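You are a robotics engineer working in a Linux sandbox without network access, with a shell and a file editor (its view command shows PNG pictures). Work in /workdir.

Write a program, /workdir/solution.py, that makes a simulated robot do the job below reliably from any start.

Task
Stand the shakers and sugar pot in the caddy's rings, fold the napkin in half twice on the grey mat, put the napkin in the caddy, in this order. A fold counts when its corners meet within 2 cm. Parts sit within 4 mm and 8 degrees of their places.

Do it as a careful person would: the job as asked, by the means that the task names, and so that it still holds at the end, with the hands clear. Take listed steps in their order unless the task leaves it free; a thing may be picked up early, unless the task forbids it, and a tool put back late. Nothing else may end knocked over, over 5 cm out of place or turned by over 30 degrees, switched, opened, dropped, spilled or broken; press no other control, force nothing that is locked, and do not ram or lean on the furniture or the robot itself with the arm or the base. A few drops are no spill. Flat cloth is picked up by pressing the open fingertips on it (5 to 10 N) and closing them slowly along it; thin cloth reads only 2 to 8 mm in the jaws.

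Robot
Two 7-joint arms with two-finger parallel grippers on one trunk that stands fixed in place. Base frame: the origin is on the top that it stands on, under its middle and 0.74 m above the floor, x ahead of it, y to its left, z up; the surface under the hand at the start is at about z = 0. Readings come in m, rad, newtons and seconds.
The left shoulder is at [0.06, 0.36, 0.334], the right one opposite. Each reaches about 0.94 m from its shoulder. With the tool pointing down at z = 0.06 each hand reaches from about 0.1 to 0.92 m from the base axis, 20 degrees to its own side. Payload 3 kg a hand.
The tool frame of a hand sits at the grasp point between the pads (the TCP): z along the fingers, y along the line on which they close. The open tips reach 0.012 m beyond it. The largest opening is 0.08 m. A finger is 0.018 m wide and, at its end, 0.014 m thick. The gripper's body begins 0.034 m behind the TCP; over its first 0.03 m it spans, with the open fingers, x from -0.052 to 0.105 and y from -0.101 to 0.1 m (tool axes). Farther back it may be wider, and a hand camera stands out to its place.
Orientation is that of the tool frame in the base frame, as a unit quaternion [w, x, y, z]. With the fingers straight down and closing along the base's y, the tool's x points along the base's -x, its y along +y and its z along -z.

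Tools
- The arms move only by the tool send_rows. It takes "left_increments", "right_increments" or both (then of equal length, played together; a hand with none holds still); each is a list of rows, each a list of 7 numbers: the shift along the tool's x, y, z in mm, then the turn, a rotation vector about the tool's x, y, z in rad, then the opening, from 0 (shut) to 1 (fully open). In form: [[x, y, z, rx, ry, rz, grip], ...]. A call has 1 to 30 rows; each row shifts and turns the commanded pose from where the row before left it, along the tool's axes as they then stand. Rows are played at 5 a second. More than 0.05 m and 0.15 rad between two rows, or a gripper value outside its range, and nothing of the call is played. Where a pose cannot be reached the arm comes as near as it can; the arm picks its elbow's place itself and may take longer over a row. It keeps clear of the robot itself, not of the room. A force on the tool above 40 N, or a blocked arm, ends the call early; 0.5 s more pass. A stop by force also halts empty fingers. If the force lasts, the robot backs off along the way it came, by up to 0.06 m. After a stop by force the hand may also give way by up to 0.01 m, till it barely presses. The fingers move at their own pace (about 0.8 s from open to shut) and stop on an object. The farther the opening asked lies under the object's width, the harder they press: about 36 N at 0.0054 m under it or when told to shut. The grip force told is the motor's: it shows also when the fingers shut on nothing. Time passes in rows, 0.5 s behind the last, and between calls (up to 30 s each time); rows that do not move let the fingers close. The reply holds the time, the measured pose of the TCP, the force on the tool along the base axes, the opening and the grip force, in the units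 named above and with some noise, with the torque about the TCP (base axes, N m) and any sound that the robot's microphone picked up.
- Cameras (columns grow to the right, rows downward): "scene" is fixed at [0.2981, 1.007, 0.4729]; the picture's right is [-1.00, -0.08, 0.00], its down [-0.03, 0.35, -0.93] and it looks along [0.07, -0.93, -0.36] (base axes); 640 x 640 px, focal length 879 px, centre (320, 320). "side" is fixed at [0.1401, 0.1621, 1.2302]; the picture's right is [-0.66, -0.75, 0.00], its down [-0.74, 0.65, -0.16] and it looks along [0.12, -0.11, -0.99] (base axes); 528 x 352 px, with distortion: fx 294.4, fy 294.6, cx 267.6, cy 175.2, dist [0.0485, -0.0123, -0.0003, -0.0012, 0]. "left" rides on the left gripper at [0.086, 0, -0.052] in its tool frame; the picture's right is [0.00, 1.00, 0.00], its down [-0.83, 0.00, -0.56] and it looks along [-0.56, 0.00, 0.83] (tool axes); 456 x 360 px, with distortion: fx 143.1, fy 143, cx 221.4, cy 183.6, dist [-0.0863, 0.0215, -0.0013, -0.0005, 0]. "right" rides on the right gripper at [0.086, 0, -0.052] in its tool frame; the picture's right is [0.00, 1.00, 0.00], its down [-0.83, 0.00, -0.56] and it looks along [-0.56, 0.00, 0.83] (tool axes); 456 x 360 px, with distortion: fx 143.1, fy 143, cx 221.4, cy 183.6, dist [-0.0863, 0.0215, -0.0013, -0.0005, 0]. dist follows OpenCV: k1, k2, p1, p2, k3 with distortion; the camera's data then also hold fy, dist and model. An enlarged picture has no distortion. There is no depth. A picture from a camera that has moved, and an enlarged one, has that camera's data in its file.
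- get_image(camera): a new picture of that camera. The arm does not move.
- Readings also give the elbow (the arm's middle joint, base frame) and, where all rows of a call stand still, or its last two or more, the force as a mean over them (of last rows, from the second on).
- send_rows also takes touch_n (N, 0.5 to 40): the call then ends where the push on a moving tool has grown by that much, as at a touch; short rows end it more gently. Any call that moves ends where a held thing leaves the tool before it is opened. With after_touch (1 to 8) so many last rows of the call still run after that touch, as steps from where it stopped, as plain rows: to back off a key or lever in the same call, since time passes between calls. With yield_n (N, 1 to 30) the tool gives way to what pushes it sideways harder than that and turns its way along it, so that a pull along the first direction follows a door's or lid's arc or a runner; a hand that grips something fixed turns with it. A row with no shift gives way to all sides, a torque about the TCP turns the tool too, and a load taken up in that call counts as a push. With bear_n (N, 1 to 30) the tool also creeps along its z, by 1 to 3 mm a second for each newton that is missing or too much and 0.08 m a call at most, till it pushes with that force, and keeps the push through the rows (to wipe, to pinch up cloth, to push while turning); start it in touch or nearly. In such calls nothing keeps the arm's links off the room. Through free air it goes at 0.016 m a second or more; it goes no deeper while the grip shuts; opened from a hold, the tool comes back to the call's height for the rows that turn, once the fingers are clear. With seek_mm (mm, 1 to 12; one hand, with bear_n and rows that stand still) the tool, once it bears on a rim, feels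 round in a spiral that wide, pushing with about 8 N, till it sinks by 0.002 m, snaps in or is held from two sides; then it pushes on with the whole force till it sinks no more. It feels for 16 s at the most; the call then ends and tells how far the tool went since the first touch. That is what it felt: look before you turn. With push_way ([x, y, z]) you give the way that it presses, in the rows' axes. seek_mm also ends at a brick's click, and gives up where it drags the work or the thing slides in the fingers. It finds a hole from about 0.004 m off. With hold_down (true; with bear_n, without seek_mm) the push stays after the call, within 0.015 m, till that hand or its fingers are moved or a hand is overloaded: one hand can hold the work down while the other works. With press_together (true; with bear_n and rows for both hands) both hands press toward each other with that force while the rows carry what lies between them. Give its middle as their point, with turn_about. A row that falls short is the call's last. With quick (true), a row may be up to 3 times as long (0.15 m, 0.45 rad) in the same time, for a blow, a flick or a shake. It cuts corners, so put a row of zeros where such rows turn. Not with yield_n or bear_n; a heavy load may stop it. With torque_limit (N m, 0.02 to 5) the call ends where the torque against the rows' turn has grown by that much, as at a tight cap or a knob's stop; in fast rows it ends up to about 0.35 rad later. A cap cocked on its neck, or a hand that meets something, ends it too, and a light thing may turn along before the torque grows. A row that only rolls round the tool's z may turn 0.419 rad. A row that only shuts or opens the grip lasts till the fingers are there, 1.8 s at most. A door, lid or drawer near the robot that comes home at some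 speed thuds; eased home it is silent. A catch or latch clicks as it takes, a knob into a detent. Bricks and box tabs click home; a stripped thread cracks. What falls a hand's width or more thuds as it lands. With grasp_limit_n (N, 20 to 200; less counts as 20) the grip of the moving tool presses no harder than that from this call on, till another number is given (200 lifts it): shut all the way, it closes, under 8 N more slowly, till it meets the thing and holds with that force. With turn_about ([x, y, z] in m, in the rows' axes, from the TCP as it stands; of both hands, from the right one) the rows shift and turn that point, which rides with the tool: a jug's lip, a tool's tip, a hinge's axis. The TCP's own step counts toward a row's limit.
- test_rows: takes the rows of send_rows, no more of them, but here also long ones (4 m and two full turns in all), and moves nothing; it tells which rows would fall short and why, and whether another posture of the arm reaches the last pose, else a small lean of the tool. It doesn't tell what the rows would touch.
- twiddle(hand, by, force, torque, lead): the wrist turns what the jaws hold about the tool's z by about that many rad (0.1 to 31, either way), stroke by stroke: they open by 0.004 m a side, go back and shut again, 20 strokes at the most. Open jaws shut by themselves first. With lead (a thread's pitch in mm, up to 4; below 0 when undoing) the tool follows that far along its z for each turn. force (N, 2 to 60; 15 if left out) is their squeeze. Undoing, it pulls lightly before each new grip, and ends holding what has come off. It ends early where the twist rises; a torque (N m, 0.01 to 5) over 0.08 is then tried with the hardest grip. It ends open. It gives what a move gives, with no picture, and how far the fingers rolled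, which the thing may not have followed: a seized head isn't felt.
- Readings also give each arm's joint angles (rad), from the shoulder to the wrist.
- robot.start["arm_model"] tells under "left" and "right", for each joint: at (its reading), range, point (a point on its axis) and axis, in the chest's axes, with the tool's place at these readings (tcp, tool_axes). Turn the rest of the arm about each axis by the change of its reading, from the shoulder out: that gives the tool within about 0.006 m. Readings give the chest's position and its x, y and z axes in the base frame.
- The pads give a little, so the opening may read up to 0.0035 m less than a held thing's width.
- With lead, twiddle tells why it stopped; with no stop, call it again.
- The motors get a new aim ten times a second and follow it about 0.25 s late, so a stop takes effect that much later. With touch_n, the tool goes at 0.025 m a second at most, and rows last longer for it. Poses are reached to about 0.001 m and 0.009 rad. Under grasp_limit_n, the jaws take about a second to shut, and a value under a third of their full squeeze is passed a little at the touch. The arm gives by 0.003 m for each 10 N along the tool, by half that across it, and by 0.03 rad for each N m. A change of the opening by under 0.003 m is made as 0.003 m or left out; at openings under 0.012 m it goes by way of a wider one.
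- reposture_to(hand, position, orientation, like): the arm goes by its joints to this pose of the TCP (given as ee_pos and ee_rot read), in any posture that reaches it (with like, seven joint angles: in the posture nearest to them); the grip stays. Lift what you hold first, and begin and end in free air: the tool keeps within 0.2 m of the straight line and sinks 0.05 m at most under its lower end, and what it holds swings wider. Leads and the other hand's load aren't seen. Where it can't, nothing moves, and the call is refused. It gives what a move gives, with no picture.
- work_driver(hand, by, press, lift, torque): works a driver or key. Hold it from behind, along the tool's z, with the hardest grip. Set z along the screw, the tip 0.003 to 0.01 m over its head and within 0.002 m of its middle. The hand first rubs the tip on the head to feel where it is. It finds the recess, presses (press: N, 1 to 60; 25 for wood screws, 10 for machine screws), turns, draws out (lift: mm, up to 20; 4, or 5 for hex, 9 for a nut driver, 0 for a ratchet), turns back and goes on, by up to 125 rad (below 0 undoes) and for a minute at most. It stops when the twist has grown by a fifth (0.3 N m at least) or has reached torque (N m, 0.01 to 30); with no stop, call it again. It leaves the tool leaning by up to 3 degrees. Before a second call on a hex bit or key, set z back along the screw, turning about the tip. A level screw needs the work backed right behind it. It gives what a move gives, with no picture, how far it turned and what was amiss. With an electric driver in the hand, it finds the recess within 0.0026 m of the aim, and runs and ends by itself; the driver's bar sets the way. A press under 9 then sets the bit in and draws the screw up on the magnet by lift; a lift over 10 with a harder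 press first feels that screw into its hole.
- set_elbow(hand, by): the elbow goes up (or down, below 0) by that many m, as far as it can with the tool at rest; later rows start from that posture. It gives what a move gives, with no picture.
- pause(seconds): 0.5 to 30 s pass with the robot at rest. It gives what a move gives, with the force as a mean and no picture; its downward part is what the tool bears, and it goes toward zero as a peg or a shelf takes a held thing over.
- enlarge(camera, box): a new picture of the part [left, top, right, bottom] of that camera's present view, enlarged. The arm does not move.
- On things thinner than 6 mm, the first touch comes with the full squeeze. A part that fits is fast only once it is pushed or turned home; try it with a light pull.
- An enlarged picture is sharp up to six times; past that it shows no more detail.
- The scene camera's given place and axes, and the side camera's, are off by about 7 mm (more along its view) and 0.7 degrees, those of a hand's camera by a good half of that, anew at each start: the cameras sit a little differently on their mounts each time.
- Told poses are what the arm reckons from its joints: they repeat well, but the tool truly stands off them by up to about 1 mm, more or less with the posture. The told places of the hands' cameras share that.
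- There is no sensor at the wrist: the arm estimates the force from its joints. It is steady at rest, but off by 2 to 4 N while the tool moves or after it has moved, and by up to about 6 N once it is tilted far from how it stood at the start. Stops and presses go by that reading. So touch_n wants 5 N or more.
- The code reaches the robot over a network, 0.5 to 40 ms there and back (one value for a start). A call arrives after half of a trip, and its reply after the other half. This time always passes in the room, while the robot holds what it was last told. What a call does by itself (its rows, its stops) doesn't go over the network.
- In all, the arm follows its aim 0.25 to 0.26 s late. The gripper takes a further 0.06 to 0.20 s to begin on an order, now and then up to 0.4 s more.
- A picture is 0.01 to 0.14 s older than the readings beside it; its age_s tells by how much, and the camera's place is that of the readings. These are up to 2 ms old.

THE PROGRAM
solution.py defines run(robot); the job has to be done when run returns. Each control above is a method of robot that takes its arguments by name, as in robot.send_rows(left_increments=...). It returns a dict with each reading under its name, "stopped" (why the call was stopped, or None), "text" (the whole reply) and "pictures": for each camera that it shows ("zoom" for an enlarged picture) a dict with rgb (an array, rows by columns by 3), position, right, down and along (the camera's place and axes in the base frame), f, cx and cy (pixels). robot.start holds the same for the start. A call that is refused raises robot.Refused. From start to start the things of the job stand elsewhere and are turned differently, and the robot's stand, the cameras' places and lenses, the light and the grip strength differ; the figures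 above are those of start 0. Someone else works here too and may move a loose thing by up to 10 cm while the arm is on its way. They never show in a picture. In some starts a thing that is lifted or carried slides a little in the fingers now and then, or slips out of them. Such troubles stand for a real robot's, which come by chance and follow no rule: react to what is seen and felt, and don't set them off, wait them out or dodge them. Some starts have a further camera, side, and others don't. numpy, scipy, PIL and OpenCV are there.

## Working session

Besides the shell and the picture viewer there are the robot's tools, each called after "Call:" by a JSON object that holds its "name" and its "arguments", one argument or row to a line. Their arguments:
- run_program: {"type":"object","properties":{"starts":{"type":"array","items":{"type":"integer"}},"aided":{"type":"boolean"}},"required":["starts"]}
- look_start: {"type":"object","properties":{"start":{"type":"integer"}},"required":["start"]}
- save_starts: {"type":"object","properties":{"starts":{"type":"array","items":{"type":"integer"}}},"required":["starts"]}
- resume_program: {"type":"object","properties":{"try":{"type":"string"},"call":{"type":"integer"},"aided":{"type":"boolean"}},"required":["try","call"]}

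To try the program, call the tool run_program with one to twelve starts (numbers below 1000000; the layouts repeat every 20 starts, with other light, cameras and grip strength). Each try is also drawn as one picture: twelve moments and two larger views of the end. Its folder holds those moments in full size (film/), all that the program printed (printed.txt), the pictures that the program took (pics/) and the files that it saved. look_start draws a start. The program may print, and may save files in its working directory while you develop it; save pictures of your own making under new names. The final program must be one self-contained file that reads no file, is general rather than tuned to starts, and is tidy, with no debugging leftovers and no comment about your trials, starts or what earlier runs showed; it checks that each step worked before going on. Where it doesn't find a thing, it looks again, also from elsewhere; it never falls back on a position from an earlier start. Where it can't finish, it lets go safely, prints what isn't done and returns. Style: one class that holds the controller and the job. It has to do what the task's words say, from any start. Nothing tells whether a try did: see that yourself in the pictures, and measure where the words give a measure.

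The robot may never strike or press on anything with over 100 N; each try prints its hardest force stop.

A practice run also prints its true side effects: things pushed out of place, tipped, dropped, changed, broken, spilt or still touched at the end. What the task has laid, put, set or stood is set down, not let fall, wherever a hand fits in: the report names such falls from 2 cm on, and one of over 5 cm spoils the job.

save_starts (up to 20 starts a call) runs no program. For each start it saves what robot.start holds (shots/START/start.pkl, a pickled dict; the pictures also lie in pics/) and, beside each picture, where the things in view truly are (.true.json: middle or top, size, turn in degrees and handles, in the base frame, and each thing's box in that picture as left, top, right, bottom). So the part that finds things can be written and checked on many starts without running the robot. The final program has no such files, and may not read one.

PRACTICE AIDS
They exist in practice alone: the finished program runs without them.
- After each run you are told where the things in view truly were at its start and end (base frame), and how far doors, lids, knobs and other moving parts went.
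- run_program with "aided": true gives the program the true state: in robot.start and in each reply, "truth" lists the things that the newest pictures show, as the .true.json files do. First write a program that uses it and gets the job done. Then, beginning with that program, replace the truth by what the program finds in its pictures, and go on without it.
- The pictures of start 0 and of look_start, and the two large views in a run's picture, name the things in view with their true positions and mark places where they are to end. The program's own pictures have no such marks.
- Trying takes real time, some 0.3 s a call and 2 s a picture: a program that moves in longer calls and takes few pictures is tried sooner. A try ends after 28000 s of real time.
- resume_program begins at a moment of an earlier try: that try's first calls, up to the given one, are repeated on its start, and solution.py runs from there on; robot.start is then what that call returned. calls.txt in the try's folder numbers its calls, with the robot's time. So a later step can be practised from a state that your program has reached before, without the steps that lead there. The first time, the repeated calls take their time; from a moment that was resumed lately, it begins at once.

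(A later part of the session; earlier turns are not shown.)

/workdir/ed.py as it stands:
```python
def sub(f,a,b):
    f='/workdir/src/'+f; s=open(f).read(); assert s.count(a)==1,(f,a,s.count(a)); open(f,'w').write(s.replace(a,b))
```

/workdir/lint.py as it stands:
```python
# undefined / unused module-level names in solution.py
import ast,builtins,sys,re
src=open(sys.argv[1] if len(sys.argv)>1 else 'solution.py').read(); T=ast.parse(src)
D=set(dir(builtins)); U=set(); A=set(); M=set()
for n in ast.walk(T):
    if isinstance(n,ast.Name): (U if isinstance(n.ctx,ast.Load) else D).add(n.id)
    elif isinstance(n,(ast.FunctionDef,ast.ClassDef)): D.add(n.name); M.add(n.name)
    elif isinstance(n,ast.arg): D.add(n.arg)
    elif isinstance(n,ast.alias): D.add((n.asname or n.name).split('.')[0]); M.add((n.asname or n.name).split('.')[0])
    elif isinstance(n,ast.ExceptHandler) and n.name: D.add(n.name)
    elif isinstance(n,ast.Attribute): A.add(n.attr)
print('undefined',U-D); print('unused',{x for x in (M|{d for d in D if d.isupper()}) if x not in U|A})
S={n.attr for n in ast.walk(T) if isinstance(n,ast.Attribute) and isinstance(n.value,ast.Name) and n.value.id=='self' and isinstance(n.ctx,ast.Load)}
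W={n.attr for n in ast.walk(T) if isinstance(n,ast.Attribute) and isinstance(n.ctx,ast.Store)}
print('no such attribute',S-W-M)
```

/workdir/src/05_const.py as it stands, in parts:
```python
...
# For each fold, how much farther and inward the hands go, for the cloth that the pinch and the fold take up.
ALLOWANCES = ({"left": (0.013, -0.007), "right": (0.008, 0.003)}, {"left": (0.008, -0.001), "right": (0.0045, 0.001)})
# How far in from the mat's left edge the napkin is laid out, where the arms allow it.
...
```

Call:
{"name": "run_program", "arguments": {
  "starts": [248,249,250,251,252,253,254,255,256,257,258,259]
}}

```text
start 248: the program ran to its end; ended at 355 s after 171 calls; force stops 0; side effects: none; picture: runs/164_start248/film.png
truly, at the start (base frame, m): shaker middle [0.129, 0.158, 0.037], turned 82.0 degrees; shaker middle [0.293, 0.255, 0.037], turned 126.0 degrees; sugar pot middle [0.411, 0.356, 0.037], turned 107.0 degrees; napkin middle [0.276, 0.108, 0.014], its own corners [[0.219, 0.187, 0.001], [0.19, 0.031, 0.001], [0.351, 0.022, 0.001], [0.353, 0.205, 0.001]], 30% lying open; grey mat top [0.4, -0.285, 0.0], turned 90.0 degrees; caddy top [0.575, 0.125, 0.005], turned 90.0 degrees; caddy middle [0.544, 0.125, 0.013], turned 90.0 degrees
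truly, at the end (base frame, m): shaker middle [0.428, 0.202, 0.042], turned 52.0 degrees; shaker middle [0.428, 0.048, 0.042], turned 157.0 degrees; sugar pot middle [0.428, 0.125, 0.042], turned 62.0 degrees; napkin middle [0.586, 0.146, 0.012], its own corners [[0.516, 0.055, 0.006], [0.508, 0.076, 0.006], [0.5, 0.061, 0.008], [0.513, 0.064, 0.009]], 25% lying open; grey mat top [0.4, -0.285, 0.0], turned 90.0 degrees; caddy top [0.575, 0.125, 0.005], turned 90.0 degrees; pink t-shirt middle [0.287, -0.716, 0.033], its own corners (two of the hem, then the upper outer ends) [[0.271, -0.763, 0.001], [0.274, -0.698, 0.001], [0.27, -0.63, 0.001], [0.326, -0.78, 0.001]], the middle of its top edge [0.284, -0.672, 0.04], 18% lying open; folded purple t-shirt middle [0.541, -0.694, 0.052], turned -90.0 degrees; folded purple t-shirt middle [0.547, -0.7, 0.031], turned -89.0 degrees; folded purple t-shirt middle [0.55, -0.695, 0.01], turned -91.0 degrees

start 249: the program ran to its end; ended at 431 s after 210 calls; force stops 0; side effects: none; picture: runs/164_start249/film.png
truly, at the start (base frame, m): shaker middle [0.17, 0.244, 0.037], turned 77.0 degrees; shaker middle [0.234, 0.257, 0.037], turned 87.0 degrees; sugar pot middle [0.266, 0.326, 0.037], turned 115.0 degrees; napkin middle [0.276, 0.108, 0.014], its own corners [[0.219, 0.187, 0.001], [0.19, 0.031, 0.001], [0.351, 0.022, 0.001], [0.353, 0.205, 0.001]], 30% lying open; grey mat top [0.4, -0.285, 0.0], turned 90.0 degrees; caddy top [0.575, 0.125, 0.005], turned 90.0 degrees; caddy middle [0.544, 0.125, 0.013], turned 90.0 degrees
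truly, at the end (base frame, m): shaker middle [0.428, 0.203, 0.042], turned 48.0 degrees; shaker middle [0.427, 0.048, 0.042], turned 132.0 degrees; sugar pot middle [0.427, 0.125, 0.042], turned 71.0 degrees; napkin middle [0.58, 0.144, 0.014], its own corners [[0.51, 0.058, 0.008], [0.498, 0.1, 0.006], [0.481, 0.078, 0.009], [0.491, 0.061, 0.013]], 25% lying open; grey mat top [0.4, -0.285, 0.0], turned 90.0 degrees; caddy top [0.575, 0.125, 0.005], turned 90.0 degrees; pink t-shirt middle [0.287, -0.716, 0.033], its own corners (two of the hem, then the upper outer ends) [[0.271, -0.763, 0.001], [0.274, -0.698, 0.001], [0.27, -0.63, 0.001], [0.326, -0.78, 0.001]], the middle of its top edge [0.284, -0.672, 0.04], 18% lying open; folded purple t-shirt middle [0.541, -0.694, 0.052], turned -90.0 degrees; folded purple t-shirt middle [0.547, -0.7, 0.031], turned -89.0 degrees; folded purple t-shirt middle [0.55, -0.695, 0.01], turned -91.0 degrees
Trouble: the sugar pot wasn't caught
Not done: the napkin is in the caddy, but its corners seem 2.1 cm apart

start 250: the program ran to its end; ended at 372 s after 183 calls; force stops 0; side effects: none; picture: runs/164_start250/film.png
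truly, at the start (base frame, m): shaker middle [0.123, 0.161, 0.037], turned 78.0 degrees; shaker middle [0.362, 0.247, 0.037], turned 99.0 degrees; sugar pot middle [0.377, 0.341, 0.037], turned 104.0 degrees; napkin middle [0.276, 0.108, 0.014], its own corners [[0.219, 0.187, 0.001], [0.19, 0.031, 0.001], [0.351, 0.022, 0.001], [0.353, 0.205, 0.001]], 30% lying open; grey mat top [0.4, -0.285, 0.0], turned 90.0 degrees; caddy top [0.575, 0.125, 0.005], turned 90.0 degrees; caddy middle [0.544, 0.125, 0.013], turned 90.0 degrees
truly, at the end (base frame, m): shaker middle [0.427, 0.203, 0.042], turned 48.0 degrees; shaker middle [0.426, 0.047, 0.042], turned 40.0 degrees; sugar pot middle [0.427, 0.124, 0.042], turned 61.0 degrees; napkin middle [0.585, 0.147, 0.012], its own corners [[0.51, 0.058, 0.006], [0.507, 0.079, 0.006], [0.503, 0.064, 0.01], [0.512, 0.063, 0.009]], 24% lying open; grey mat top [0.4, -0.285, 0.0], turned 90.0 degrees; caddy top [0.575, 0.125, 0.005], turned 90.0 degrees; pink t-shirt middle [0.287, -0.716, 0.033], its own corners (two of the hem, then the upper outer ends) [[0.271, -0.763, 0.001], [0.274, -0.698, 0.001], [0.27, -0.63, 0.001], [0.326, -0.78, 0.001]], the middle of its top edge [0.284, -0.672, 0.04], 18% lying open; folded purple t-shirt middle [0.541, -0.694, 0.052], turned -90.0 degrees; folded purple t-shirt middle [0.547, -0.7, 0.031], turned -89.0 degrees; folded purple t-shirt middle [0.55, -0.695, 0.01], turned -91.0 degrees
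Trouble: the sugar pot wasn't caught

start 251: the program ran to its end; ended at 354 s after 173 calls; force stops 0; side effects: none; picture: runs/164_start251/film.png
truly, at the start (base frame, m): shaker middle [0.244, 0.311, 0.037], turned 69.0 degrees; shaker middle [0.311, 0.247, 0.037], turned 105.0 degrees; sugar pot middle [0.321, 0.332, 0.037], turned 118.0 degrees; napkin middle [0.276, 0.108, 0.014], its own corners [[0.219, 0.187, 0.001], [0.19, 0.031, 0.001], [0.351, 0.022, 0.001], [0.353, 0.205, 0.001]], 30% lying open; grey mat top [0.4, -0.285, 0.0], turned 90.0 degrees; caddy top [0.575, 0.125, 0.005], turned 90.0 degrees; caddy middle [0.544, 0.125, 0.013], turned 90.0 degrees
truly, at the end (base frame, m): shaker middle [0.427, 0.202, 0.042], turned -20.0 degrees; shaker middle [0.427, 0.047, 0.042], turned 60.0 degrees; sugar pot middle [0.427, 0.125, 0.042], turned 133.0 degrees; napkin middle [0.585, 0.141, 0.011], its own corners [[0.52, 0.042, 0.01], [0.521, 0.055, 0.007], [0.513, 0.052, 0.012], [0.522, 0.052, 0.014]], 24% lying open; grey mat top [0.4, -0.285, 0.0], turned 90.0 degrees; caddy top [0.575, 0.125, 0.005], turned 90.0 degrees; pink t-shirt middle [0.287, -0.716, 0.033], its own corners (two of the hem, then the upper outer ends) [[0.271, -0.763, 0.001], [0.274, -0.698, 0.001], [0.27, -0.63, 0.001], [0.326, -0.78, 0.001]], the middle of its top edge [0.284, -0.672, 0.04], 18% lying open; folded purple t-shirt middle [0.541, -0.694, 0.052], turned -90.0 degrees; folded purple t-shirt middle [0.547, -0.7, 0.031], turned -89.0 degrees; folded purple t-shirt middle [0.55, -0.695, 0.01], turned -91.0 degrees

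start 252: the program ran to its end; ended at 380 s after 184 calls; force stops 0; side effects: none; picture: runs/164_start252/film.png
truly, at the start (base frame, m): shaker middle [0.131, 0.253, 0.037], turned 100.0 degrees; shaker middle [0.294, 0.264, 0.037], turned 99.0 degrees; sugar pot middle [0.385, 0.342, 0.037], turned 108.0 degrees; napkin middle [0.276, 0.108, 0.014], its own corners [[0.219, 0.187, 0.001], [0.19, 0.031, 0.001], [0.351, 0.022, 0.001], [0.353, 0.205, 0.001]], 30% lying open; grey mat top [0.4, -0.285, 0.0], turned 90.0 degrees; caddy top [0.575, 0.125, 0.005], turned 90.0 degrees; caddy middle [0.544, 0.125, 0.013], turned 90.0 degrees
truly, at the end (base frame, m): shaker middle [0.429, 0.203, 0.042], turned 40.0 degrees; shaker middle [0.428, 0.046, 0.042], turned 129.0 degrees; sugar pot middle [0.427, 0.124, 0.042], turned 90.0 degrees; napkin middle [0.583, 0.135, 0.012], its own corners [[0.501, 0.053, 0.006], [0.501, 0.067, 0.006], [0.494, 0.058, 0.006], [0.502, 0.062, 0.014]], 24% lying open; grey mat top [0.4, -0.285, 0.0], turned 90.0 degrees; caddy top [0.575, 0.125, 0.005], turned 90.0 degrees; pink t-shirt middle [0.287, -0.716, 0.033], its own corners (two of the hem, then the upper outer ends) [[0.271, -0.763, 0.001], [0.274, -0.698, 0.001], [0.27, -0.63, 0.001], [0.326, -0.78, 0.001]], the middle of its top edge [0.284, -0.672, 0.04], 18% lying open; folded purple t-shirt middle [0.541, -0.694, 0.052], turned -90.0 degrees; folded purple t-shirt middle [0.547, -0.7, 0.031], turned -89.0 degrees; folded purple t-shirt middle [0.55, -0.695, 0.01], turned -91.0 degrees
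Trouble: the sugar pot wasn't caught

start 253: the program ran to its end; ended at 376 s after 178 calls; force stops 0; side effects: none; picture: runs/164_start253/film.png
truly, at the start (base frame, m): shaker middle [0.132, 0.218, 0.037], turned 95.0 degrees; shaker middle [0.311, 0.205, 0.037], turned 75.0 degrees; sugar pot middle [0.24, 0.234, 0.037], turned 127.0 degrees; napkin middle [0.226, 0.058, 0.014], its own corners [[0.169, 0.137, 0.001], [0.14, -0.019, 0.001], [0.301, -0.028, 0.001], [0.303, 0.155, 0.001]], 30% lying open; grey mat top [0.35, -0.335, 0.0], turned 90.0 degrees; caddy top [0.525, 0.075, 0.005], turned 90.0 degrees; caddy middle [0.494, 0.075, 0.013], turned 90.0 degrees
truly, at the end (base frame, m): shaker middle [0.377, 0.152, 0.042], turned 20.0 degrees; shaker middle [0.377, -0.004, 0.042], turned 60.0 degrees; sugar pot middle [0.378, 0.074, 0.042], turned 67.0 degrees; napkin middle [0.544, 0.089, 0.012], its own corners [[0.477, -0.008, 0.01], [0.474, 0.01, 0.006], [0.467, 0.001, 0.008], [0.475, 0.002, 0.012]], 24% lying open; grey mat top [0.35, -0.335, 0.0], turned 90.0 degrees; caddy top [0.525, 0.075, 0.005], turned 90.0 degrees; folded purple t-shirt middle [0.491, -0.744, 0.052], turned -90.0 degrees; folded purple t-shirt middle [0.497, -0.75, 0.031], turned -89.0 degrees; pink t-shirt middle [0.237, -0.766, 0.033], its own corners (two of the hem, then the upper outer ends) [[0.221, -0.813, 0.001], [0.224, -0.748, 0.001], [0.22, -0.68, 0.001], [0.276, -0.83, 0.001]], the middle of its top edge [0.234, -0.722, 0.04], 18% lying open; folded purple t-shirt middle [0.5, -0.745, 0.01], turned -91.0 degrees

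start 254: the program ran to its end; ended at 345 s after 169 calls; force stops 0; side effects: none; picture: runs/164_start254/film.png
truly, at the start (base frame, m): shaker middle [0.303, 0.297, 0.037], turned 129.0 degrees; shaker middle [0.454, 0.289, 0.037], turned 73.0 degrees; sugar pot middle [0.379, 0.351, 0.037], turned 103.0 degrees; napkin middle [0.276, 0.108, 0.014], its own corners [[0.219, 0.187, 0.001], [0.19, 0.031, 0.001], [0.351, 0.022, 0.001], [0.353, 0.205, 0.001]], 30% lying open; grey mat top [0.4, -0.285, 0.0], turned 90.0 degrees; caddy top [0.575, 0.125, 0.005], turned 90.0 degrees; caddy middle [0.544, 0.125, 0.013], turned 90.0 degrees
truly, at the end (base frame, m): shaker middle [0.427, 0.203, 0.042], turned 113.0 degrees; shaker middle [0.428, 0.047, 0.042], turned 13.0 degrees; sugar pot middle [0.428, 0.125, 0.042], turned 104.0 degrees; napkin middle [0.594, 0.142, 0.013], its own corners [[0.526, 0.051, 0.006], [0.523, 0.065, 0.007], [0.521, 0.047, 0.007], [0.531, 0.055, 0.015]], 23% lying open; grey mat top [0.4, -0.285, 0.0], turned 90.0 degrees; caddy top [0.575, 0.125, 0.005], turned 90.0 degrees; pink t-shirt middle [0.287, -0.716, 0.033], its own corners (two of the hem, then the upper outer ends) [[0.271, -0.763, 0.001], [0.274, -0.698, 0.001], [0.27, -0.63, 0.001], [0.326, -0.78, 0.001]], the middle of its top edge [0.284, -0.672, 0.04], 18% lying open; folded purple t-shirt middle [0.541, -0.694, 0.052], turned -90.0 degrees; folded purple t-shirt middle [0.547, -0.7, 0.031], turned -89.0 degrees; folded purple t-shirt middle [0.55, -0.695, 0.01], turned -91.0 degrees

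start 255: the program ran to its end; ended at 373 s after 182 calls; force stops 0; side effects: none; picture: runs/164_start255/film.png
truly, at the start (base frame, m): shaker middle [0.272, 0.299, 0.037], turned 95.0 degrees; shaker middle [0.355, 0.269, 0.037], turned 105.0 degrees; sugar pot middle [0.363, 0.353, 0.037], turned 104.0 degrees; napkin middle [0.276, 0.108, 0.014], its own corners [[0.219, 0.187, 0.001], [0.19, 0.031, 0.001], [0.351, 0.022, 0.001], [0.353, 0.205, 0.001]], 30% lying open; grey mat top [0.4, -0.285, 0.0], turned 90.0 degrees; caddy top [0.575, 0.125, 0.005], turned 90.0 degrees; caddy middle [0.544, 0.125, 0.013], turned 90.0 degrees
truly, at the end (base frame, m): shaker middle [0.429, 0.203, 0.042], turned 139.0 degrees; shaker middle [0.427, 0.047, 0.042], turned 30.0 degrees; sugar pot middle [0.427, 0.126, 0.042], turned 71.0 degrees; napkin middle [0.589, 0.134, 0.012], its own corners [[0.518, 0.043, 0.006], [0.512, 0.064, 0.006], [0.506, 0.048, 0.007], [0.517, 0.051, 0.01]], 24% lying open; grey mat top [0.4, -0.285, 0.0], turned 90.0 degrees; caddy top [0.575, 0.125, 0.005], turned 90.0 degrees; pink t-shirt middle [0.287, -0.716, 0.033], its own corners (two of the hem, then the upper outer ends) [[0.271, -0.763, 0.001], [0.274, -0.698, 0.001], [0.27, -0.63, 0.001], [0.326, -0.78, 0.001]], the middle of its top edge [0.284, -0.672, 0.04], 18% lying open; folded purple t-shirt middle [0.541, -0.694, 0.052], turned -90.0 degrees; folded purple t-shirt middle [0.547, -0.7, 0.031], turned -89.0 degrees; folded purple t-shirt middle [0.55, -0.695, 0.01], turned -91.0 degrees
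Trouble: the sugar pot wasn't caught

start 256: the program ran to its end; ended at 384 s after 178 calls; force stops 0; side effects: none; picture: runs/164_start256/film.png
truly, at the start (base frame, m): shaker middle [0.283, 0.231, 0.037], turned 97.0 degrees; shaker middle [0.336, 0.282, 0.037], turned 86.0 degrees; sugar pot middle [0.38, 0.358, 0.037], turned 58.0 degrees; napkin middle [0.276, 0.108, 0.014], its own corners [[0.219, 0.187, 0.001], [0.19, 0.031, 0.001], [0.351, 0.022, 0.001], [0.353, 0.205, 0.001]], 30% lying open; grey mat top [0.4, -0.285, 0.0], turned 90.0 degrees; caddy top [0.575, 0.125, 0.005], turned 90.0 degrees; caddy middle [0.544, 0.125, 0.013], turned 90.0 degrees
truly, at the end (base frame, m): shaker middle [0.428, 0.204, 0.042], turned 53.0 degrees; shaker middle [0.428, 0.047, 0.042], turned 71.0 degrees; sugar pot middle [0.428, 0.125, 0.042], turned 43.0 degrees; napkin middle [0.592, 0.139, 0.012], its own corners [[0.531, 0.04, 0.008], [0.534, 0.046, 0.008], [0.52, 0.05, 0.013], [0.531, 0.049, 0.016]], 25% lying open; grey mat top [0.4, -0.285, 0.0], turned 90.0 degrees; caddy top [0.575, 0.125, 0.005], turned 90.0 degrees; pink t-shirt middle [0.287, -0.716, 0.033], its own corners (two of the hem, then the upper outer ends) [[0.271, -0.763, 0.001], [0.274, -0.698, 0.001], [0.27, -0.63, 0.001], [0.326, -0.78, 0.001]], the middle of its top edge [0.284, -0.672, 0.04], 18% lying open; folded purple t-shirt middle [0.541, -0.694, 0.052], turned -90.0 degrees; folded purple t-shirt middle [0.547, -0.7, 0.031], turned -89.0 degrees; folded purple t-shirt middle [0.55, -0.695, 0.01], turned -91.0 degrees

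start 257: the program ran to its end; ended at 362 s after 183 calls; force stops 0; side effects: none; picture: runs/164_start257/film.png
truly, at the start (base frame, m): shaker middle [0.285, 0.312, 0.037], turned 127.0 degrees; shaker middle [0.307, 0.252, 0.037], turned 102.0 degrees; sugar pot middle [0.408, 0.34, 0.037], turned 72.0 degrees; napkin middle [0.276, 0.108, 0.014], its own corners [[0.219, 0.187, 0.001], [0.19, 0.031, 0.001], [0.351, 0.022, 0.001], [0.353, 0.205, 0.001]], 30% lying open; grey mat top [0.4, -0.285, 0.0], turned 90.0 degrees; caddy top [0.575, 0.125, 0.005], turned 90.0 degrees; caddy middle [0.544, 0.125, 0.013], turned 90.0 degrees
truly, at the end (base frame, m): shaker middle [0.428, 0.204, 0.042], turned 172.0 degrees; shaker middle [0.427, 0.047, 0.042], turned 57.0 degrees; sugar pot middle [0.427, 0.126, 0.042], turned 71.0 degrees; napkin middle [0.588, 0.135, 0.012], its own corners [[0.516, 0.047, 0.006], [0.51, 0.065, 0.006], [0.503, 0.051, 0.008], [0.512, 0.058, 0.018]], 24% lying open; grey mat top [0.4, -0.285, 0.0], turned 90.0 degrees; caddy top [0.575, 0.125, 0.005], turned 90.0 degrees; pink t-shirt middle [0.287, -0.716, 0.033], its own corners (two of the hem, then the upper outer ends) [[0.271, -0.763, 0.001], [0.274, -0.698, 0.001], [0.27, -0.63, 0.001], [0.326, -0.78, 0.001]], the middle of its top edge [0.284, -0.672, 0.04], 18% lying open; folded purple t-shirt middle [0.541, -0.694, 0.052], turned -90.0 degrees; folded purple t-shirt middle [0.547, -0.7, 0.031], turned -89.0 degrees; folded purple t-shirt middle [0.55, -0.695, 0.01], turned -91.0 degrees

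start 258: the program ran to its end; ended at 347 s after 173 calls; force stops 0; side effects: none; picture: runs/164_start258/film.png
truly, at the start (base frame, m): shaker middle [0.084, 0.174, 0.037], turned 84.0 degrees; shaker middle [0.333, 0.239, 0.037], turned 96.0 degrees; sugar pot middle [0.33, 0.323, 0.037], turned 101.0 degrees; napkin middle [0.276, 0.108, 0.014], its own corners [[0.219, 0.187, 0.001], [0.19, 0.031, 0.001], [0.351, 0.022, 0.001], [0.353, 0.205, 0.001]], 30% lying open; grey mat top [0.4, -0.285, 0.0], turned 90.0 degrees; caddy top [0.575, 0.125, 0.005], turned 90.0 degrees; caddy middle [0.544, 0.125, 0.013], turned 90.0 degrees
truly, at the end (base frame, m): shaker middle [0.427, 0.202, 0.042], turned 39.0 degrees; shaker middle [0.428, 0.047, 0.042], turned 80.0 degrees; sugar pot middle [0.426, 0.125, 0.042], turned 86.0 degrees; napkin middle [0.583, 0.144, 0.013], its own corners [[0.498, 0.071, 0.006], [0.497, 0.086, 0.006], [0.493, 0.069, 0.008], [0.498, 0.076, 0.011]], 23% lying open; grey mat top [0.4, -0.285, 0.0], turned 90.0 degrees; caddy top [0.575, 0.125, 0.005], turned 90.0 degrees; pink t-shirt middle [0.287, -0.716, 0.033], its own corners (two of the hem, then the upper outer ends) [[0.271, -0.763, 0.001], [0.274, -0.698, 0.001], [0.27, -0.63, 0.001], [0.326, -0.78, 0.001]], the middle of its top edge [0.284, -0.672, 0.04], 18% lying open; folded purple t-shirt middle [0.541, -0.694, 0.052], turned -90.0 degrees; folded purple t-shirt middle [0.547, -0.7, 0.031], turned -89.0 degrees; folded purple t-shirt middle [0.55, -0.696, 0.01], turned -91.0 degrees

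start 259: the program ran to its end; ended at 330 s after 178 calls; force stops 1, the hardest at 40 N; side effects: none; picture: runs/164_start259/film.png
truly, at the start (base frame, m): shaker middle [0.257, 0.33, 0.037], turned 62.0 degrees; shaker middle [0.253, 0.26, 0.037], turned 97.0 degrees; sugar pot middle [0.367, 0.325, 0.037], turned 73.0 degrees; napkin middle [0.276, 0.108, 0.014], its own corners [[0.219, 0.187, 0.001], [0.19, 0.031, 0.001], [0.351, 0.022, 0.001], [0.353, 0.205, 0.001]], 30% lying open; grey mat top [0.4, -0.285, 0.0], turned 90.0 degrees; caddy top [0.575, 0.125, 0.005], turned 90.0 degrees; caddy middle [0.544, 0.125, 0.013], turned 90.0 degrees
truly, at the end (base frame, m): shaker middle [0.427, 0.048, 0.042], turned 62.0 degrees; shaker middle [0.428, 0.202, 0.042], turned 171.0 degrees; sugar pot middle [0.427, 0.124, 0.042], turned 60.0 degrees; napkin middle [0.591, 0.137, 0.011], its own corners [[0.534, 0.04, 0.006], [0.529, 0.047, 0.006], [0.519, 0.042, 0.01], [0.529, 0.049, 0.017]], 26% lying open; grey mat top [0.4, -0.285, 0.0], turned 90.0 degrees; caddy top [0.575, 0.125, 0.005], turned 90.0 degrees; pink t-shirt middle [0.287, -0.716, 0.033], its own corners (two of the hem, then the upper outer ends) [[0.271, -0.763, 0.001], [0.274, -0.698, 0.001], [0.27, -0.63, 0.001], [0.326, -0.78, 0.001]], the middle of its top edge [0.284, -0.672, 0.04], 18% lying open; folded purple t-shirt middle [0.541, -0.694, 0.052], turned -90.0 degrees; folded purple t-shirt middle [0.547, -0.7, 0.031], turned -89.0 degrees; folded purple t-shirt middle [0.55, -0.696, 0.01], turned -91.0 degrees
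Trouble: stopped in row 11 (left hand): the force on the tool passed its limit at 40 N (the readings are from after the stop); the commanded pose is now the measured one
Trouble: stopped in row 1 (left hand): the arm was blocked (arm near the other arm); the commanded pose is now the measured one
```

```bash
cd /workdir && python3 - <<'E'
from ed import sub
sub('05_const.py', '{"left": (0.013, -0.007)', '{"left": (0.024, -0.007)')
E
sh mkfinal.sh 2>/dev/null; python3 lint.py; diff solution.py fallback_163.py
```

```text
1668 solution.py
solution.py: 1543
undefined set()
unused {'__init__', 'run'}
no such attribute set()
68c68
< ALLOWANCES = ({"left": (0.024, -0.007), "right": (0.008, 0.003)}, {"left": (0.008, -0.001), "right": (0.0045, 0.001)})
---
> ALLOWANCES = ({"left": (0.018, -0.007), "right": (0.008, 0.003)}, {"left": (0.008, -0.001), "right": (0.0045, 0.001)})
```

Call:
{"name": "run_program", "arguments": {
  "starts": [260,261,262,263,264,265,266,267,268,269,270,271]
}}

```text
start 260: the program ran to its end; ended at 336 s after 162 calls; force stops 0; side effects: none; picture: runs/165_start260/film.png
truly, at the start (base frame, m): shaker middle [0.137, 0.21, 0.037], turned 102.0 degrees; shaker middle [0.464, 0.287, 0.037], turned 108.0 degrees; sugar pot middle [0.249, 0.316, 0.037], turned 91.0 degrees; napkin middle [0.276, 0.108, 0.014], its own corners [[0.219, 0.187, 0.001], [0.19, 0.031, 0.001], [0.351, 0.022, 0.001], [0.353, 0.205, 0.001]], 30% lying open; grey mat top [0.4, -0.285, 0.0], turned 90.0 degrees; caddy top [0.575, 0.125, 0.005], turned 90.0 degrees; caddy middle [0.544, 0.125, 0.013], turned 90.0 degrees
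truly, at the end (base frame, m): shaker middle [0.427, 0.202, 0.042], turned 73.0 degrees; shaker middle [0.427, 0.046, 0.042], turned 63.0 degrees; sugar pot middle [0.427, 0.124, 0.042], turned 0.0 degrees; napkin middle [0.591, 0.141, 0.012], its own corners [[0.532, 0.038, 0.01], [0.534, 0.049, 0.008], [0.527, 0.046, 0.012], [0.537, 0.046, 0.016]], 25% lying open; grey mat top [0.4, -0.285, 0.0], turned 90.0 degrees; caddy top [0.575, 0.125, 0.005], turned 90.0 degrees; pink t-shirt middle [0.287, -0.716, 0.033], its own corners (two of the hem, then the upper outer ends) [[0.271, -0.763, 0.001], [0.274, -0.698, 0.001], [0.27, -0.63, 0.001], [0.326, -0.78, 0.001]], the middle of its top edge [0.284, -0.672, 0.04], 18% lying open; folded purple t-shirt middle [0.541, -0.694, 0.052], turned -90.0 degrees; folded purple t-shirt middle [0.547, -0.7, 0.031], turned -89.0 degrees; folded purple t-shirt middle [0.55, -0.695, 0.01], turned -91.0 degrees

start 261: the program ran to its end; ended at 391 s after 189 calls; force stops 0; side effects: none; picture: runs/165_start261/film.png
truly, at the start (base frame, m): shaker middle [0.232, 0.28, 0.037], turned 112.0 degrees; shaker middle [0.421, 0.312, 0.037], turned 122.0 degrees; sugar pot middle [0.34, 0.346, 0.037], turned 117.0 degrees; napkin middle [0.276, 0.108, 0.014], its own corners [[0.219, 0.187, 0.001], [0.19, 0.031, 0.001], [0.351, 0.022, 0.001], [0.353, 0.205, 0.001]], 30% lying open; grey mat top [0.4, -0.285, 0.0], turned 90.0 degrees; caddy top [0.575, 0.125, 0.005], turned 90.0 degrees; caddy middle [0.544, 0.125, 0.013], turned 90.0 degrees
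truly, at the end (base frame, m): shaker middle [0.427, 0.204, 0.042], turned 163.0 degrees; shaker middle [0.427, 0.047, 0.042], turned 78.0 degrees; sugar pot middle [0.427, 0.125, 0.042], turned 102.0 degrees; napkin middle [0.585, 0.146, 0.013], its own corners [[0.512, 0.056, 0.007], [0.51, 0.076, 0.006], [0.507, 0.062, 0.009], [0.517, 0.062, 0.012]], 24% lying open; grey mat top [0.4, -0.285, 0.0], turned 90.0 degrees; caddy top [0.575, 0.125, 0.005], turned 90.0 degrees; pink t-shirt middle [0.287, -0.716, 0.033], its own corners (two of the hem, then the upper outer ends) [[0.271, -0.763, 0.001], [0.274, -0.698, 0.001], [0.27, -0.63, 0.001], [0.326, -0.78, 0.001]], the middle of its top edge [0.284, -0.672, 0.04], 18% lying open; folded purple t-shirt middle [0.541, -0.694, 0.052], turned -90.0 degrees; folded purple t-shirt middle [0.547, -0.7, 0.031], turned -89.0 degrees; folded purple t-shirt middle [0.55, -0.695, 0.01], turned -91.0 degrees
Trouble: stopped in row 5 (right hand): the held thing left the tool; the commanded pose is now the measured one

start 262: the program ran to its end; ended at 570 s after 264 calls; force stops 0; side effects: none; picture: runs/165_start262/film.png
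truly, at the start (base frame, m): shaker middle [0.093, 0.122, 0.037], turned 121.0 degrees; shaker middle [0.362, 0.235, 0.037], turned 91.0 degrees; sugar pot middle [0.284, 0.255, 0.037], turned 125.0 degrees; napkin middle [0.276, 0.108, 0.014], its own corners [[0.219, 0.187, 0.001], [0.19, 0.031, 0.001], [0.351, 0.022, 0.001], [0.353, 0.205, 0.001]], 30% lying open; grey mat top [0.4, -0.285, 0.0], turned 90.0 degrees; caddy top [0.575, 0.125, 0.005], turned 90.0 degrees; caddy middle [0.544, 0.125, 0.013], turned 90.0 degrees
truly, at the end (base frame, m): shaker middle [0.427, 0.204, 0.042], turned -60.0 degrees; shaker middle [0.429, 0.048, 0.042], turned 61.0 degrees; sugar pot middle [0.428, 0.126, 0.042], turned 65.0 degrees; napkin middle [0.392, -0.197, 0.005], its own corners [[0.501, -0.334, 0.008], [0.497, -0.324, 0.006], [0.32, -0.239, 0.009], [0.329, -0.227, 0.006]], 34% lying open; grey mat top [0.4, -0.285, 0.0], turned 90.0 degrees; caddy top [0.575, 0.125, 0.005], turned 90.0 degrees; pink t-shirt middle [0.287, -0.716, 0.033], its own corners (two of the hem, then the upper outer ends) [[0.271, -0.763, 0.001], [0.274, -0.698, 0.001], [0.27, -0.63, 0.001], [0.326, -0.78, 0.001]], the middle of its top edge [0.284, -0.672, 0.04], 18% lying open; folded purple t-shirt middle [0.541, -0.694, 0.052], turned -90.0 degrees; folded purple t-shirt middle [0.547, -0.7, 0.031], turned -89.0 degrees; folded purple t-shirt middle [0.55, -0.696, 0.01], turned -91.0 degrees
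Not done: the napkin isn't folded and in the caddy

start 263: the program ran to its end; ended at 405 s after 191 calls; force stops 0; side effects: none; picture: runs/165_start263/film.png
truly, at the start (base frame, m): shaker middle [0.132, 0.166, 0.037], turned 78.0 degrees; shaker middle [0.346, 0.255, 0.037], turned 122.0 degrees; sugar pot middle [0.369, 0.358, 0.037], turned 122.0 degrees; napkin middle [0.276, 0.108, 0.014], its own corners [[0.219, 0.187, 0.001], [0.19, 0.031, 0.001], [0.351, 0.022, 0.001], [0.353, 0.205, 0.001]], 30% lying open; grey mat top [0.4, -0.285, 0.0], turned 90.0 degrees; caddy top [0.575, 0.125, 0.005], turned 90.0 degrees; caddy middle [0.544, 0.125, 0.013], turned 90.0 degrees
truly, at the end (base frame, m): shaker middle [0.429, 0.202, 0.042], turned 48.0 degrees; shaker middle [0.429, 0.047, 0.042], turned 93.0 degrees; sugar pot middle [0.427, 0.124, 0.042], turned 155.0 degrees; napkin middle [0.593, 0.147, 0.013], its own corners [[0.529, 0.052, 0.008], [0.529, 0.071, 0.007], [0.516, 0.059, 0.01], [0.524, 0.061, 0.012]], 24% lying open; grey mat top [0.4, -0.285, 0.0], turned 90.0 degrees; caddy top [0.575, 0.125, 0.005], turned 90.0 degrees; pink t-shirt middle [0.287, -0.716, 0.033], its own corners (two of the hem, then the upper outer ends) [[0.271, -0.763, 0.001], [0.274, -0.698, 0.001], [0.27, -0.63, 0.001], [0.326, -0.78, 0.001]], the middle of its top edge [0.284, -0.672, 0.04], 18% lying open; folded purple t-shirt middle [0.541, -0.694, 0.052], turned -90.0 degrees; folded purple t-shirt middle [0.547, -0.7, 0.031], turned -89.0 degrees; folded purple t-shirt middle [0.55, -0.695, 0.01], turned -91.0 degrees
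Trouble: an arm fell short of its aim

start 264: the program ran to its end; ended at 358 s after 173 calls; force stops 0; side effects: none; picture: runs/165_start264/film.png
truly, at the start (base frame, m): shaker middle [0.144, 0.21, 0.037], turned 123.0 degrees; shaker middle [0.272, 0.238, 0.037], turned 83.0 degrees; sugar pot middle [0.324, 0.335, 0.037], turned 128.0 degrees; napkin middle [0.276, 0.108, 0.014], its own corners [[0.219, 0.187, 0.001], [0.19, 0.031, 0.001], [0.351, 0.022, 0.001], [0.353, 0.205, 0.001]], 30% lying open; grey mat top [0.4, -0.285, 0.0], turned 90.0 degrees; caddy top [0.575, 0.125, 0.005], turned 90.0 degrees; caddy middle [0.544, 0.125, 0.013], turned 90.0 degrees
truly, at the end (base frame, m): shaker middle [0.428, 0.202, 0.042], turned 93.0 degrees; shaker middle [0.428, 0.046, 0.042], turned 68.0 degrees; sugar pot middle [0.428, 0.124, 0.042], turned 142.0 degrees; napkin middle [0.588, 0.141, 0.012], its own corners [[0.521, 0.051, 0.006], [0.52, 0.053, 0.007], [0.508, 0.051, 0.013], [0.516, 0.06, 0.017]], 25% lying open; grey mat top [0.4, -0.285, 0.0], turned 90.0 degrees; caddy top [0.575, 0.125, 0.005], turned 90.0 degrees; pink t-shirt middle [0.287, -0.716, 0.033], its own corners (two of the hem, then the upper outer ends) [[0.271, -0.763, 0.001], [0.274, -0.698, 0.001], [0.27, -0.63, 0.001], [0.326, -0.78, 0.001]], the middle of its top edge [0.284, -0.672, 0.04], 18% lying open; folded purple t-shirt middle [0.541, -0.694, 0.052], turned -90.0 degrees; folded purple t-shirt middle [0.547, -0.7, 0.031], turned -89.0 degrees; folded purple t-shirt middle [0.55, -0.696, 0.01], turned -91.0 degrees

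start 265: the program ran to its end; ended at 349 s after 169 calls; force stops 0; side effects: none; picture: runs/165_start265/film.png
truly, at the start (base frame, m): shaker middle [0.239, 0.242, 0.037], turned 112.0 degrees; shaker middle [0.349, 0.246, 0.037], turned 105.0 degrees; sugar pot middle [0.331, 0.344, 0.037], turned 70.0 degrees; napkin middle [0.276, 0.108, 0.014], its own corners [[0.219, 0.187, 0.001], [0.19, 0.031, 0.001], [0.351, 0.022, 0.001], [0.353, 0.205, 0.001]], 30% lying open; grey mat top [0.4, -0.285, 0.0], turned 90.0 degrees; caddy top [0.575, 0.125, 0.005], turned 90.0 degrees; caddy middle [0.544, 0.125, 0.013], turned 90.0 degrees
truly, at the end (base frame, m): shaker middle [0.427, 0.202, 0.042], turned 67.0 degrees; shaker middle [0.428, 0.048, 0.042], turned 90.0 degrees; sugar pot middle [0.427, 0.126, 0.042], turned 70.0 degrees; napkin middle [0.584, 0.138, 0.012], its own corners [[0.504, 0.059, 0.007], [0.504, 0.067, 0.007], [0.499, 0.055, 0.008], [0.508, 0.064, 0.019]], 25% lying open; grey mat top [0.4, -0.285, 0.0], turned 90.0 degrees; caddy top [0.575, 0.125, 0.005], turned 90.0 degrees; pink t-shirt middle [0.287, -0.716, 0.033], its own corners (two of the hem, then the upper outer ends) [[0.271, -0.763, 0.001], [0.274, -0.698, 0.001], [0.27, -0.63, 0.001], [0.326, -0.78, 0.001]], the middle of its top edge [0.284, -0.672, 0.04], 18% lying open; folded purple t-shirt middle [0.541, -0.694, 0.052], turned -90.0 degrees; folded purple t-shirt middle [0.547, -0.7, 0.031], turned -89.0 degrees; folded purple t-shirt middle [0.55, -0.695, 0.01], turned -91.0 degrees

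start 266: the program ran to its end; ended at 375 s after 184 calls; force stops 0; side effects: none; picture: runs/165_start266/film.png
truly, at the start (base frame, m): shaker middle [0.125, 0.162, 0.037], turned 93.0 degrees; shaker middle [0.314, 0.233, 0.037], turned 103.0 degrees; sugar pot middle [0.402, 0.348, 0.037], turned 111.0 degrees; napkin middle [0.276, 0.108, 0.014], its own corners [[0.219, 0.187, 0.001], [0.19, 0.031, 0.001], [0.351, 0.022, 0.001], [0.353, 0.205, 0.001]], 30% lying open; grey mat top [0.4, -0.285, 0.0], turned 90.0 degrees; caddy top [0.575, 0.125, 0.005], turned 90.0 degrees; caddy middle [0.544, 0.125, 0.013], turned 90.0 degrees
truly, at the end (base frame, m): shaker middle [0.428, 0.202, 0.042], turned 63.0 degrees; shaker middle [0.427, 0.046, 0.042], turned 88.0 degrees; sugar pot middle [0.427, 0.125, 0.042], turned 179.0 degrees; napkin middle [0.584, 0.138, 0.011], its own corners [[0.508, 0.052, 0.007], [0.51, 0.057, 0.007], [0.497, 0.062, 0.01], [0.506, 0.06, 0.015]], 25% lying open; grey mat top [0.4, -0.285, 0.0], turned 90.0 degrees; caddy top [0.575, 0.125, 0.005], turned 90.0 degrees; pink t-shirt middle [0.287, -0.716, 0.033], its own corners (two of the hem, then the upper outer ends) [[0.271, -0.763, 0.001], [0.274, -0.698, 0.001], [0.27, -0.63, 0.001], [0.326, -0.78, 0.001]], the middle of its top edge [0.284, -0.672, 0.04], 18% lying open; folded purple t-shirt middle [0.541, -0.694, 0.052], turned -90.0 degrees; folded purple t-shirt middle [0.547, -0.7, 0.031], turned -89.0 degrees; folded purple t-shirt middle [0.55, -0.696, 0.01], turned -91.0 degrees
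Trouble: the sugar pot wasn't caught

start 267: the program ran to its end; ended at 381 s after 184 calls; force stops 0; side effects: none; picture: runs/165_start267/film.png
truly, at the start (base frame, m): shaker middle [0.125, 0.198, 0.037], turned 65.0 degrees; shaker middle [0.417, 0.291, 0.037], turned 123.0 degrees; sugar pot middle [0.284, 0.267, 0.037], turned 100.0 degrees; napkin middle [0.276, 0.108, 0.014], its own corners [[0.219, 0.187, 0.001], [0.19, 0.031, 0.001], [0.351, 0.022, 0.001], [0.353, 0.205, 0.001]], 30% lying open; grey mat top [0.4, -0.285, 0.0], turned 90.0 degrees; caddy top [0.575, 0.125, 0.005], turned 90.0 degrees; caddy middle [0.544, 0.125, 0.013], turned 90.0 degrees
truly, at the end (base frame, m): shaker middle [0.427, 0.203, 0.042], turned 19.0 degrees; shaker middle [0.426, 0.048, 0.042], turned 108.0 degrees; sugar pot middle [0.427, 0.125, 0.042], turned 25.0 degrees; napkin middle [0.579, 0.141, 0.012], its own corners [[0.495, 0.063, 0.009], [0.496, 0.07, 0.008], [0.486, 0.074, 0.012], [0.495, 0.071, 0.018]], 24% lying open; grey mat top [0.4, -0.285, 0.0], turned 90.0 degrees; caddy top [0.575, 0.126, 0.005], turned 90.0 degrees; pink t-shirt middle [0.287, -0.716, 0.033], its own corners (two of the hem, then the upper outer ends) [[0.271, -0.763, 0.001], [0.274, -0.698, 0.001], [0.27, -0.63, 0.001], [0.326, -0.78, 0.001]], the middle of its top edge [0.284, -0.672, 0.04], 18% lying open; folded purple t-shirt middle [0.541, -0.694, 0.052], turned -90.0 degrees; folded purple t-shirt middle [0.547, -0.7, 0.031], turned -89.0 degrees; folded purple t-shirt middle [0.55, -0.695, 0.01], turned -91.0 degrees

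start 268: the program ran to its end; ended at 375 s after 184 calls; force stops 0; side effects: none; picture: runs/165_start268/film.png
truly, at the start (base frame, m): shaker middle [0.129, 0.158, 0.037], turned 82.0 degrees; shaker middle [0.293, 0.255, 0.037], turned 126.0 degrees; sugar pot middle [0.411, 0.356, 0.037], turned 107.0 degrees; napkin middle [0.276, 0.108, 0.014], its own corners [[0.219, 0.187, 0.001], [0.19, 0.031, 0.001], [0.351, 0.022, 0.001], [0.353, 0.205, 0.001]], 30% lying open; grey mat top [0.4, -0.285, 0.0], turned 90.0 degrees; caddy top [0.575, 0.125, 0.005], turned 90.0 degrees; caddy middle [0.544, 0.125, 0.013], turned 90.0 degrees
truly, at the end (base frame, m): shaker middle [0.428, 0.202, 0.042], turned 52.0 degrees; shaker middle [0.427, 0.046, 0.042], turned 156.0 degrees; sugar pot middle [0.427, 0.124, 0.042], turned 111.0 degrees; napkin middle [0.58, 0.14, 0.011], its own corners [[0.503, 0.059, 0.007], [0.502, 0.065, 0.007], [0.489, 0.064, 0.007], [0.497, 0.068, 0.01]], 25% lying open; grey mat top [0.4, -0.285, 0.0], turned 90.0 degrees; caddy top [0.575, 0.125, 0.005], turned 90.0 degrees; pink t-shirt middle [0.287, -0.716, 0.033], its own corners (two of the hem, then the upper outer ends) [[0.271, -0.763, 0.001], [0.274, -0.698, 0.001], [0.27, -0.63, 0.001], [0.326, -0.78, 0.001]], the middle of its top edge [0.284, -0.672, 0.04], 18% lying open; folded purple t-shirt middle [0.541, -0.694, 0.052], turned -90.0 degrees; folded purple t-shirt middle [0.547, -0.7, 0.031], turned -89.0 degrees; folded purple t-shirt middle [0.55, -0.695, 0.01], turned -91.0 degrees
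Trouble: the sugar pot wasn't caught

start 269: the program ran to its end; ended at 358 s after 174 calls; force stops 0; side effects: none; picture: runs/165_start269/film.png
truly, at the start (base frame, m): shaker middle [0.17, 0.244, 0.037], turned 77.0 degrees; shaker middle [0.234, 0.257, 0.037], turned 87.0 degrees; sugar pot middle [0.266, 0.326, 0.037], turned 115.0 degrees; napkin middle [0.276, 0.108, 0.014], its own corners [[0.219, 0.187, 0.001], [0.19, 0.031, 0.001], [0.351, 0.022, 0.001], [0.353, 0.205, 0.001]], 30% lying open; grey mat top [0.4, -0.285, 0.0], turned 90.0 degrees; caddy top [0.575, 0.125, 0.005], turned 90.0 degrees; caddy middle [0.544, 0.125, 0.013], turned 90.0 degrees
truly, at the end (base frame, m): shaker middle [0.428, 0.203, 0.042], turned 47.0 degrees; shaker middle [0.428, 0.047, 0.042], turned 131.0 degrees; sugar pot middle [0.428, 0.125, 0.042], turned 161.0 degrees; napkin middle [0.592, 0.148, 0.012], its own corners [[0.535, 0.055, 0.006], [0.536, 0.064, 0.007], [0.516, 0.054, 0.006], [0.527, 0.058, 0.011]], 25% lying open; grey mat top [0.4, -0.285, 0.0], turned 90.0 degrees; caddy top [0.575, 0.125, 0.005], turned 90.0 degrees; pink t-shirt middle [0.287, -0.716, 0.033], its own corners (two of the hem, then the upper outer ends) [[0.271, -0.763, 0.001], [0.274, -0.698, 0.001], [0.27, -0.63, 0.001], [0.326, -0.78, 0.001]], the middle of its top edge [0.284, -0.672, 0.04], 18% lying open; folded purple t-shirt middle [0.541, -0.694, 0.052], turned -90.0 degrees; folded purple t-shirt middle [0.547, -0.7, 0.031], turned -89.0 degrees; folded purple t-shirt middle [0.55, -0.695, 0.01], turned -91.0 degrees

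start 270: the program ran to its end; ended at 326 s after 161 calls; force stops 0; side effects: none; picture: runs/165_start270/film.png
truly, at the start (base frame, m): shaker middle [0.123, 0.161, 0.037], turned 78.0 degrees; shaker middle [0.362, 0.247, 0.037], turned 99.0 degrees; sugar pot middle [0.377, 0.341, 0.037], turned 104.0 degrees; napkin middle [0.276, 0.108, 0.014], its own corners [[0.219, 0.187, 0.001], [0.19, 0.031, 0.001], [0.351, 0.022, 0.001], [0.353, 0.205, 0.001]], 30% lying open; grey mat top [0.4, -0.285, 0.0], turned 90.0 degrees; caddy top [0.575, 0.125, 0.005], turned 90.0 degrees; caddy middle [0.544, 0.125, 0.013], turned 90.0 degrees
truly, at the end (base frame, m): shaker middle [0.427, 0.203, 0.042], turned 49.0 degrees; shaker middle [0.427, 0.047, 0.042], turned 39.0 degrees; sugar pot middle [0.427, 0.125, 0.042], turned 103.0 degrees; napkin middle [0.582, 0.14, 0.012], its own corners [[0.511, 0.055, 0.006], [0.514, 0.061, 0.007], [0.493, 0.062, 0.007], [0.501, 0.062, 0.01]], 25% lying open; grey mat top [0.4, -0.285, 0.0], turned 90.0 degrees; caddy top [0.575, 0.125, 0.005], turned 90.0 degrees; pink t-shirt middle [0.287, -0.716, 0.033], its own corners (two of the hem, then the upper outer ends) [[0.271, -0.763, 0.001], [0.274, -0.698, 0.001], [0.27, -0.63, 0.001], [0.326, -0.78, 0.001]], the middle of its top edge [0.284, -0.672, 0.04], 18% lying open; folded purple t-shirt middle [0.541, -0.694, 0.052], turned -90.0 degrees; folded purple t-shirt middle [0.547, -0.7, 0.031], turned -89.0 degrees; folded purple t-shirt middle [0.55, -0.695, 0.01], turned -91.0 degrees

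start 271: the program ran to its end; ended at 461 s after 223 calls; force stops 0; side effects: none; picture: runs/165_start271/film.png
truly, at the start (base frame, m): shaker middle [0.244, 0.311, 0.037], turned 69.0 degrees; shaker middle [0.312, 0.247, 0.037], turned 105.0 degrees; sugar pot middle [0.322, 0.332, 0.037], turned 118.0 degrees; napkin middle [0.276, 0.108, 0.014], its own corners [[0.219, 0.187, 0.001], [0.19, 0.031, 0.001], [0.351, 0.022, 0.001], [0.353, 0.205, 0.001]], 30% lying open; grey mat top [0.4, -0.285, 0.0], turned 90.0 degrees; caddy top [0.575, 0.125, 0.005], turned 90.0 degrees; caddy middle [0.544, 0.125, 0.013], turned 90.0 degrees
truly, at the end (base frame, m): shaker middle [0.427, 0.203, 0.042], turned -20.0 degrees; shaker middle [0.427, 0.047, 0.042], turned 60.0 degrees; sugar pot middle [0.427, 0.124, 0.042], turned 132.0 degrees; napkin middle [0.589, 0.138, 0.012], its own corners [[0.525, 0.047, 0.006], [0.521, 0.047, 0.006], [0.517, 0.048, 0.006], [0.529, 0.054, 0.012]], 24% lying open; grey mat top [0.4, -0.285, 0.0], turned 90.0 degrees; caddy top [0.575, 0.125, 0.005], turned 90.0 degrees; pink t-shirt middle [0.287, -0.716, 0.033], its own corners (two of the hem, then the upper outer ends) [[0.271, -0.763, 0.001], [0.274, -0.698, 0.001], [0.27, -0.63, 0.001], [0.326, -0.78, 0.001]], the middle of its top edge [0.284, -0.672, 0.04], 18% lying open; folded purple t-shirt middle [0.541, -0.694, 0.052], turned -90.0 degrees; folded purple t-shirt middle [0.547, -0.7, 0.031], turned -89.0 degrees; folded purple t-shirt middle [0.55, -0.696, 0.01], turned -91.0 degrees
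Trouble: stopped in row 15 (left hand): the arm was blocked (arm near the other arm); the commanded pose is now the measured one
```

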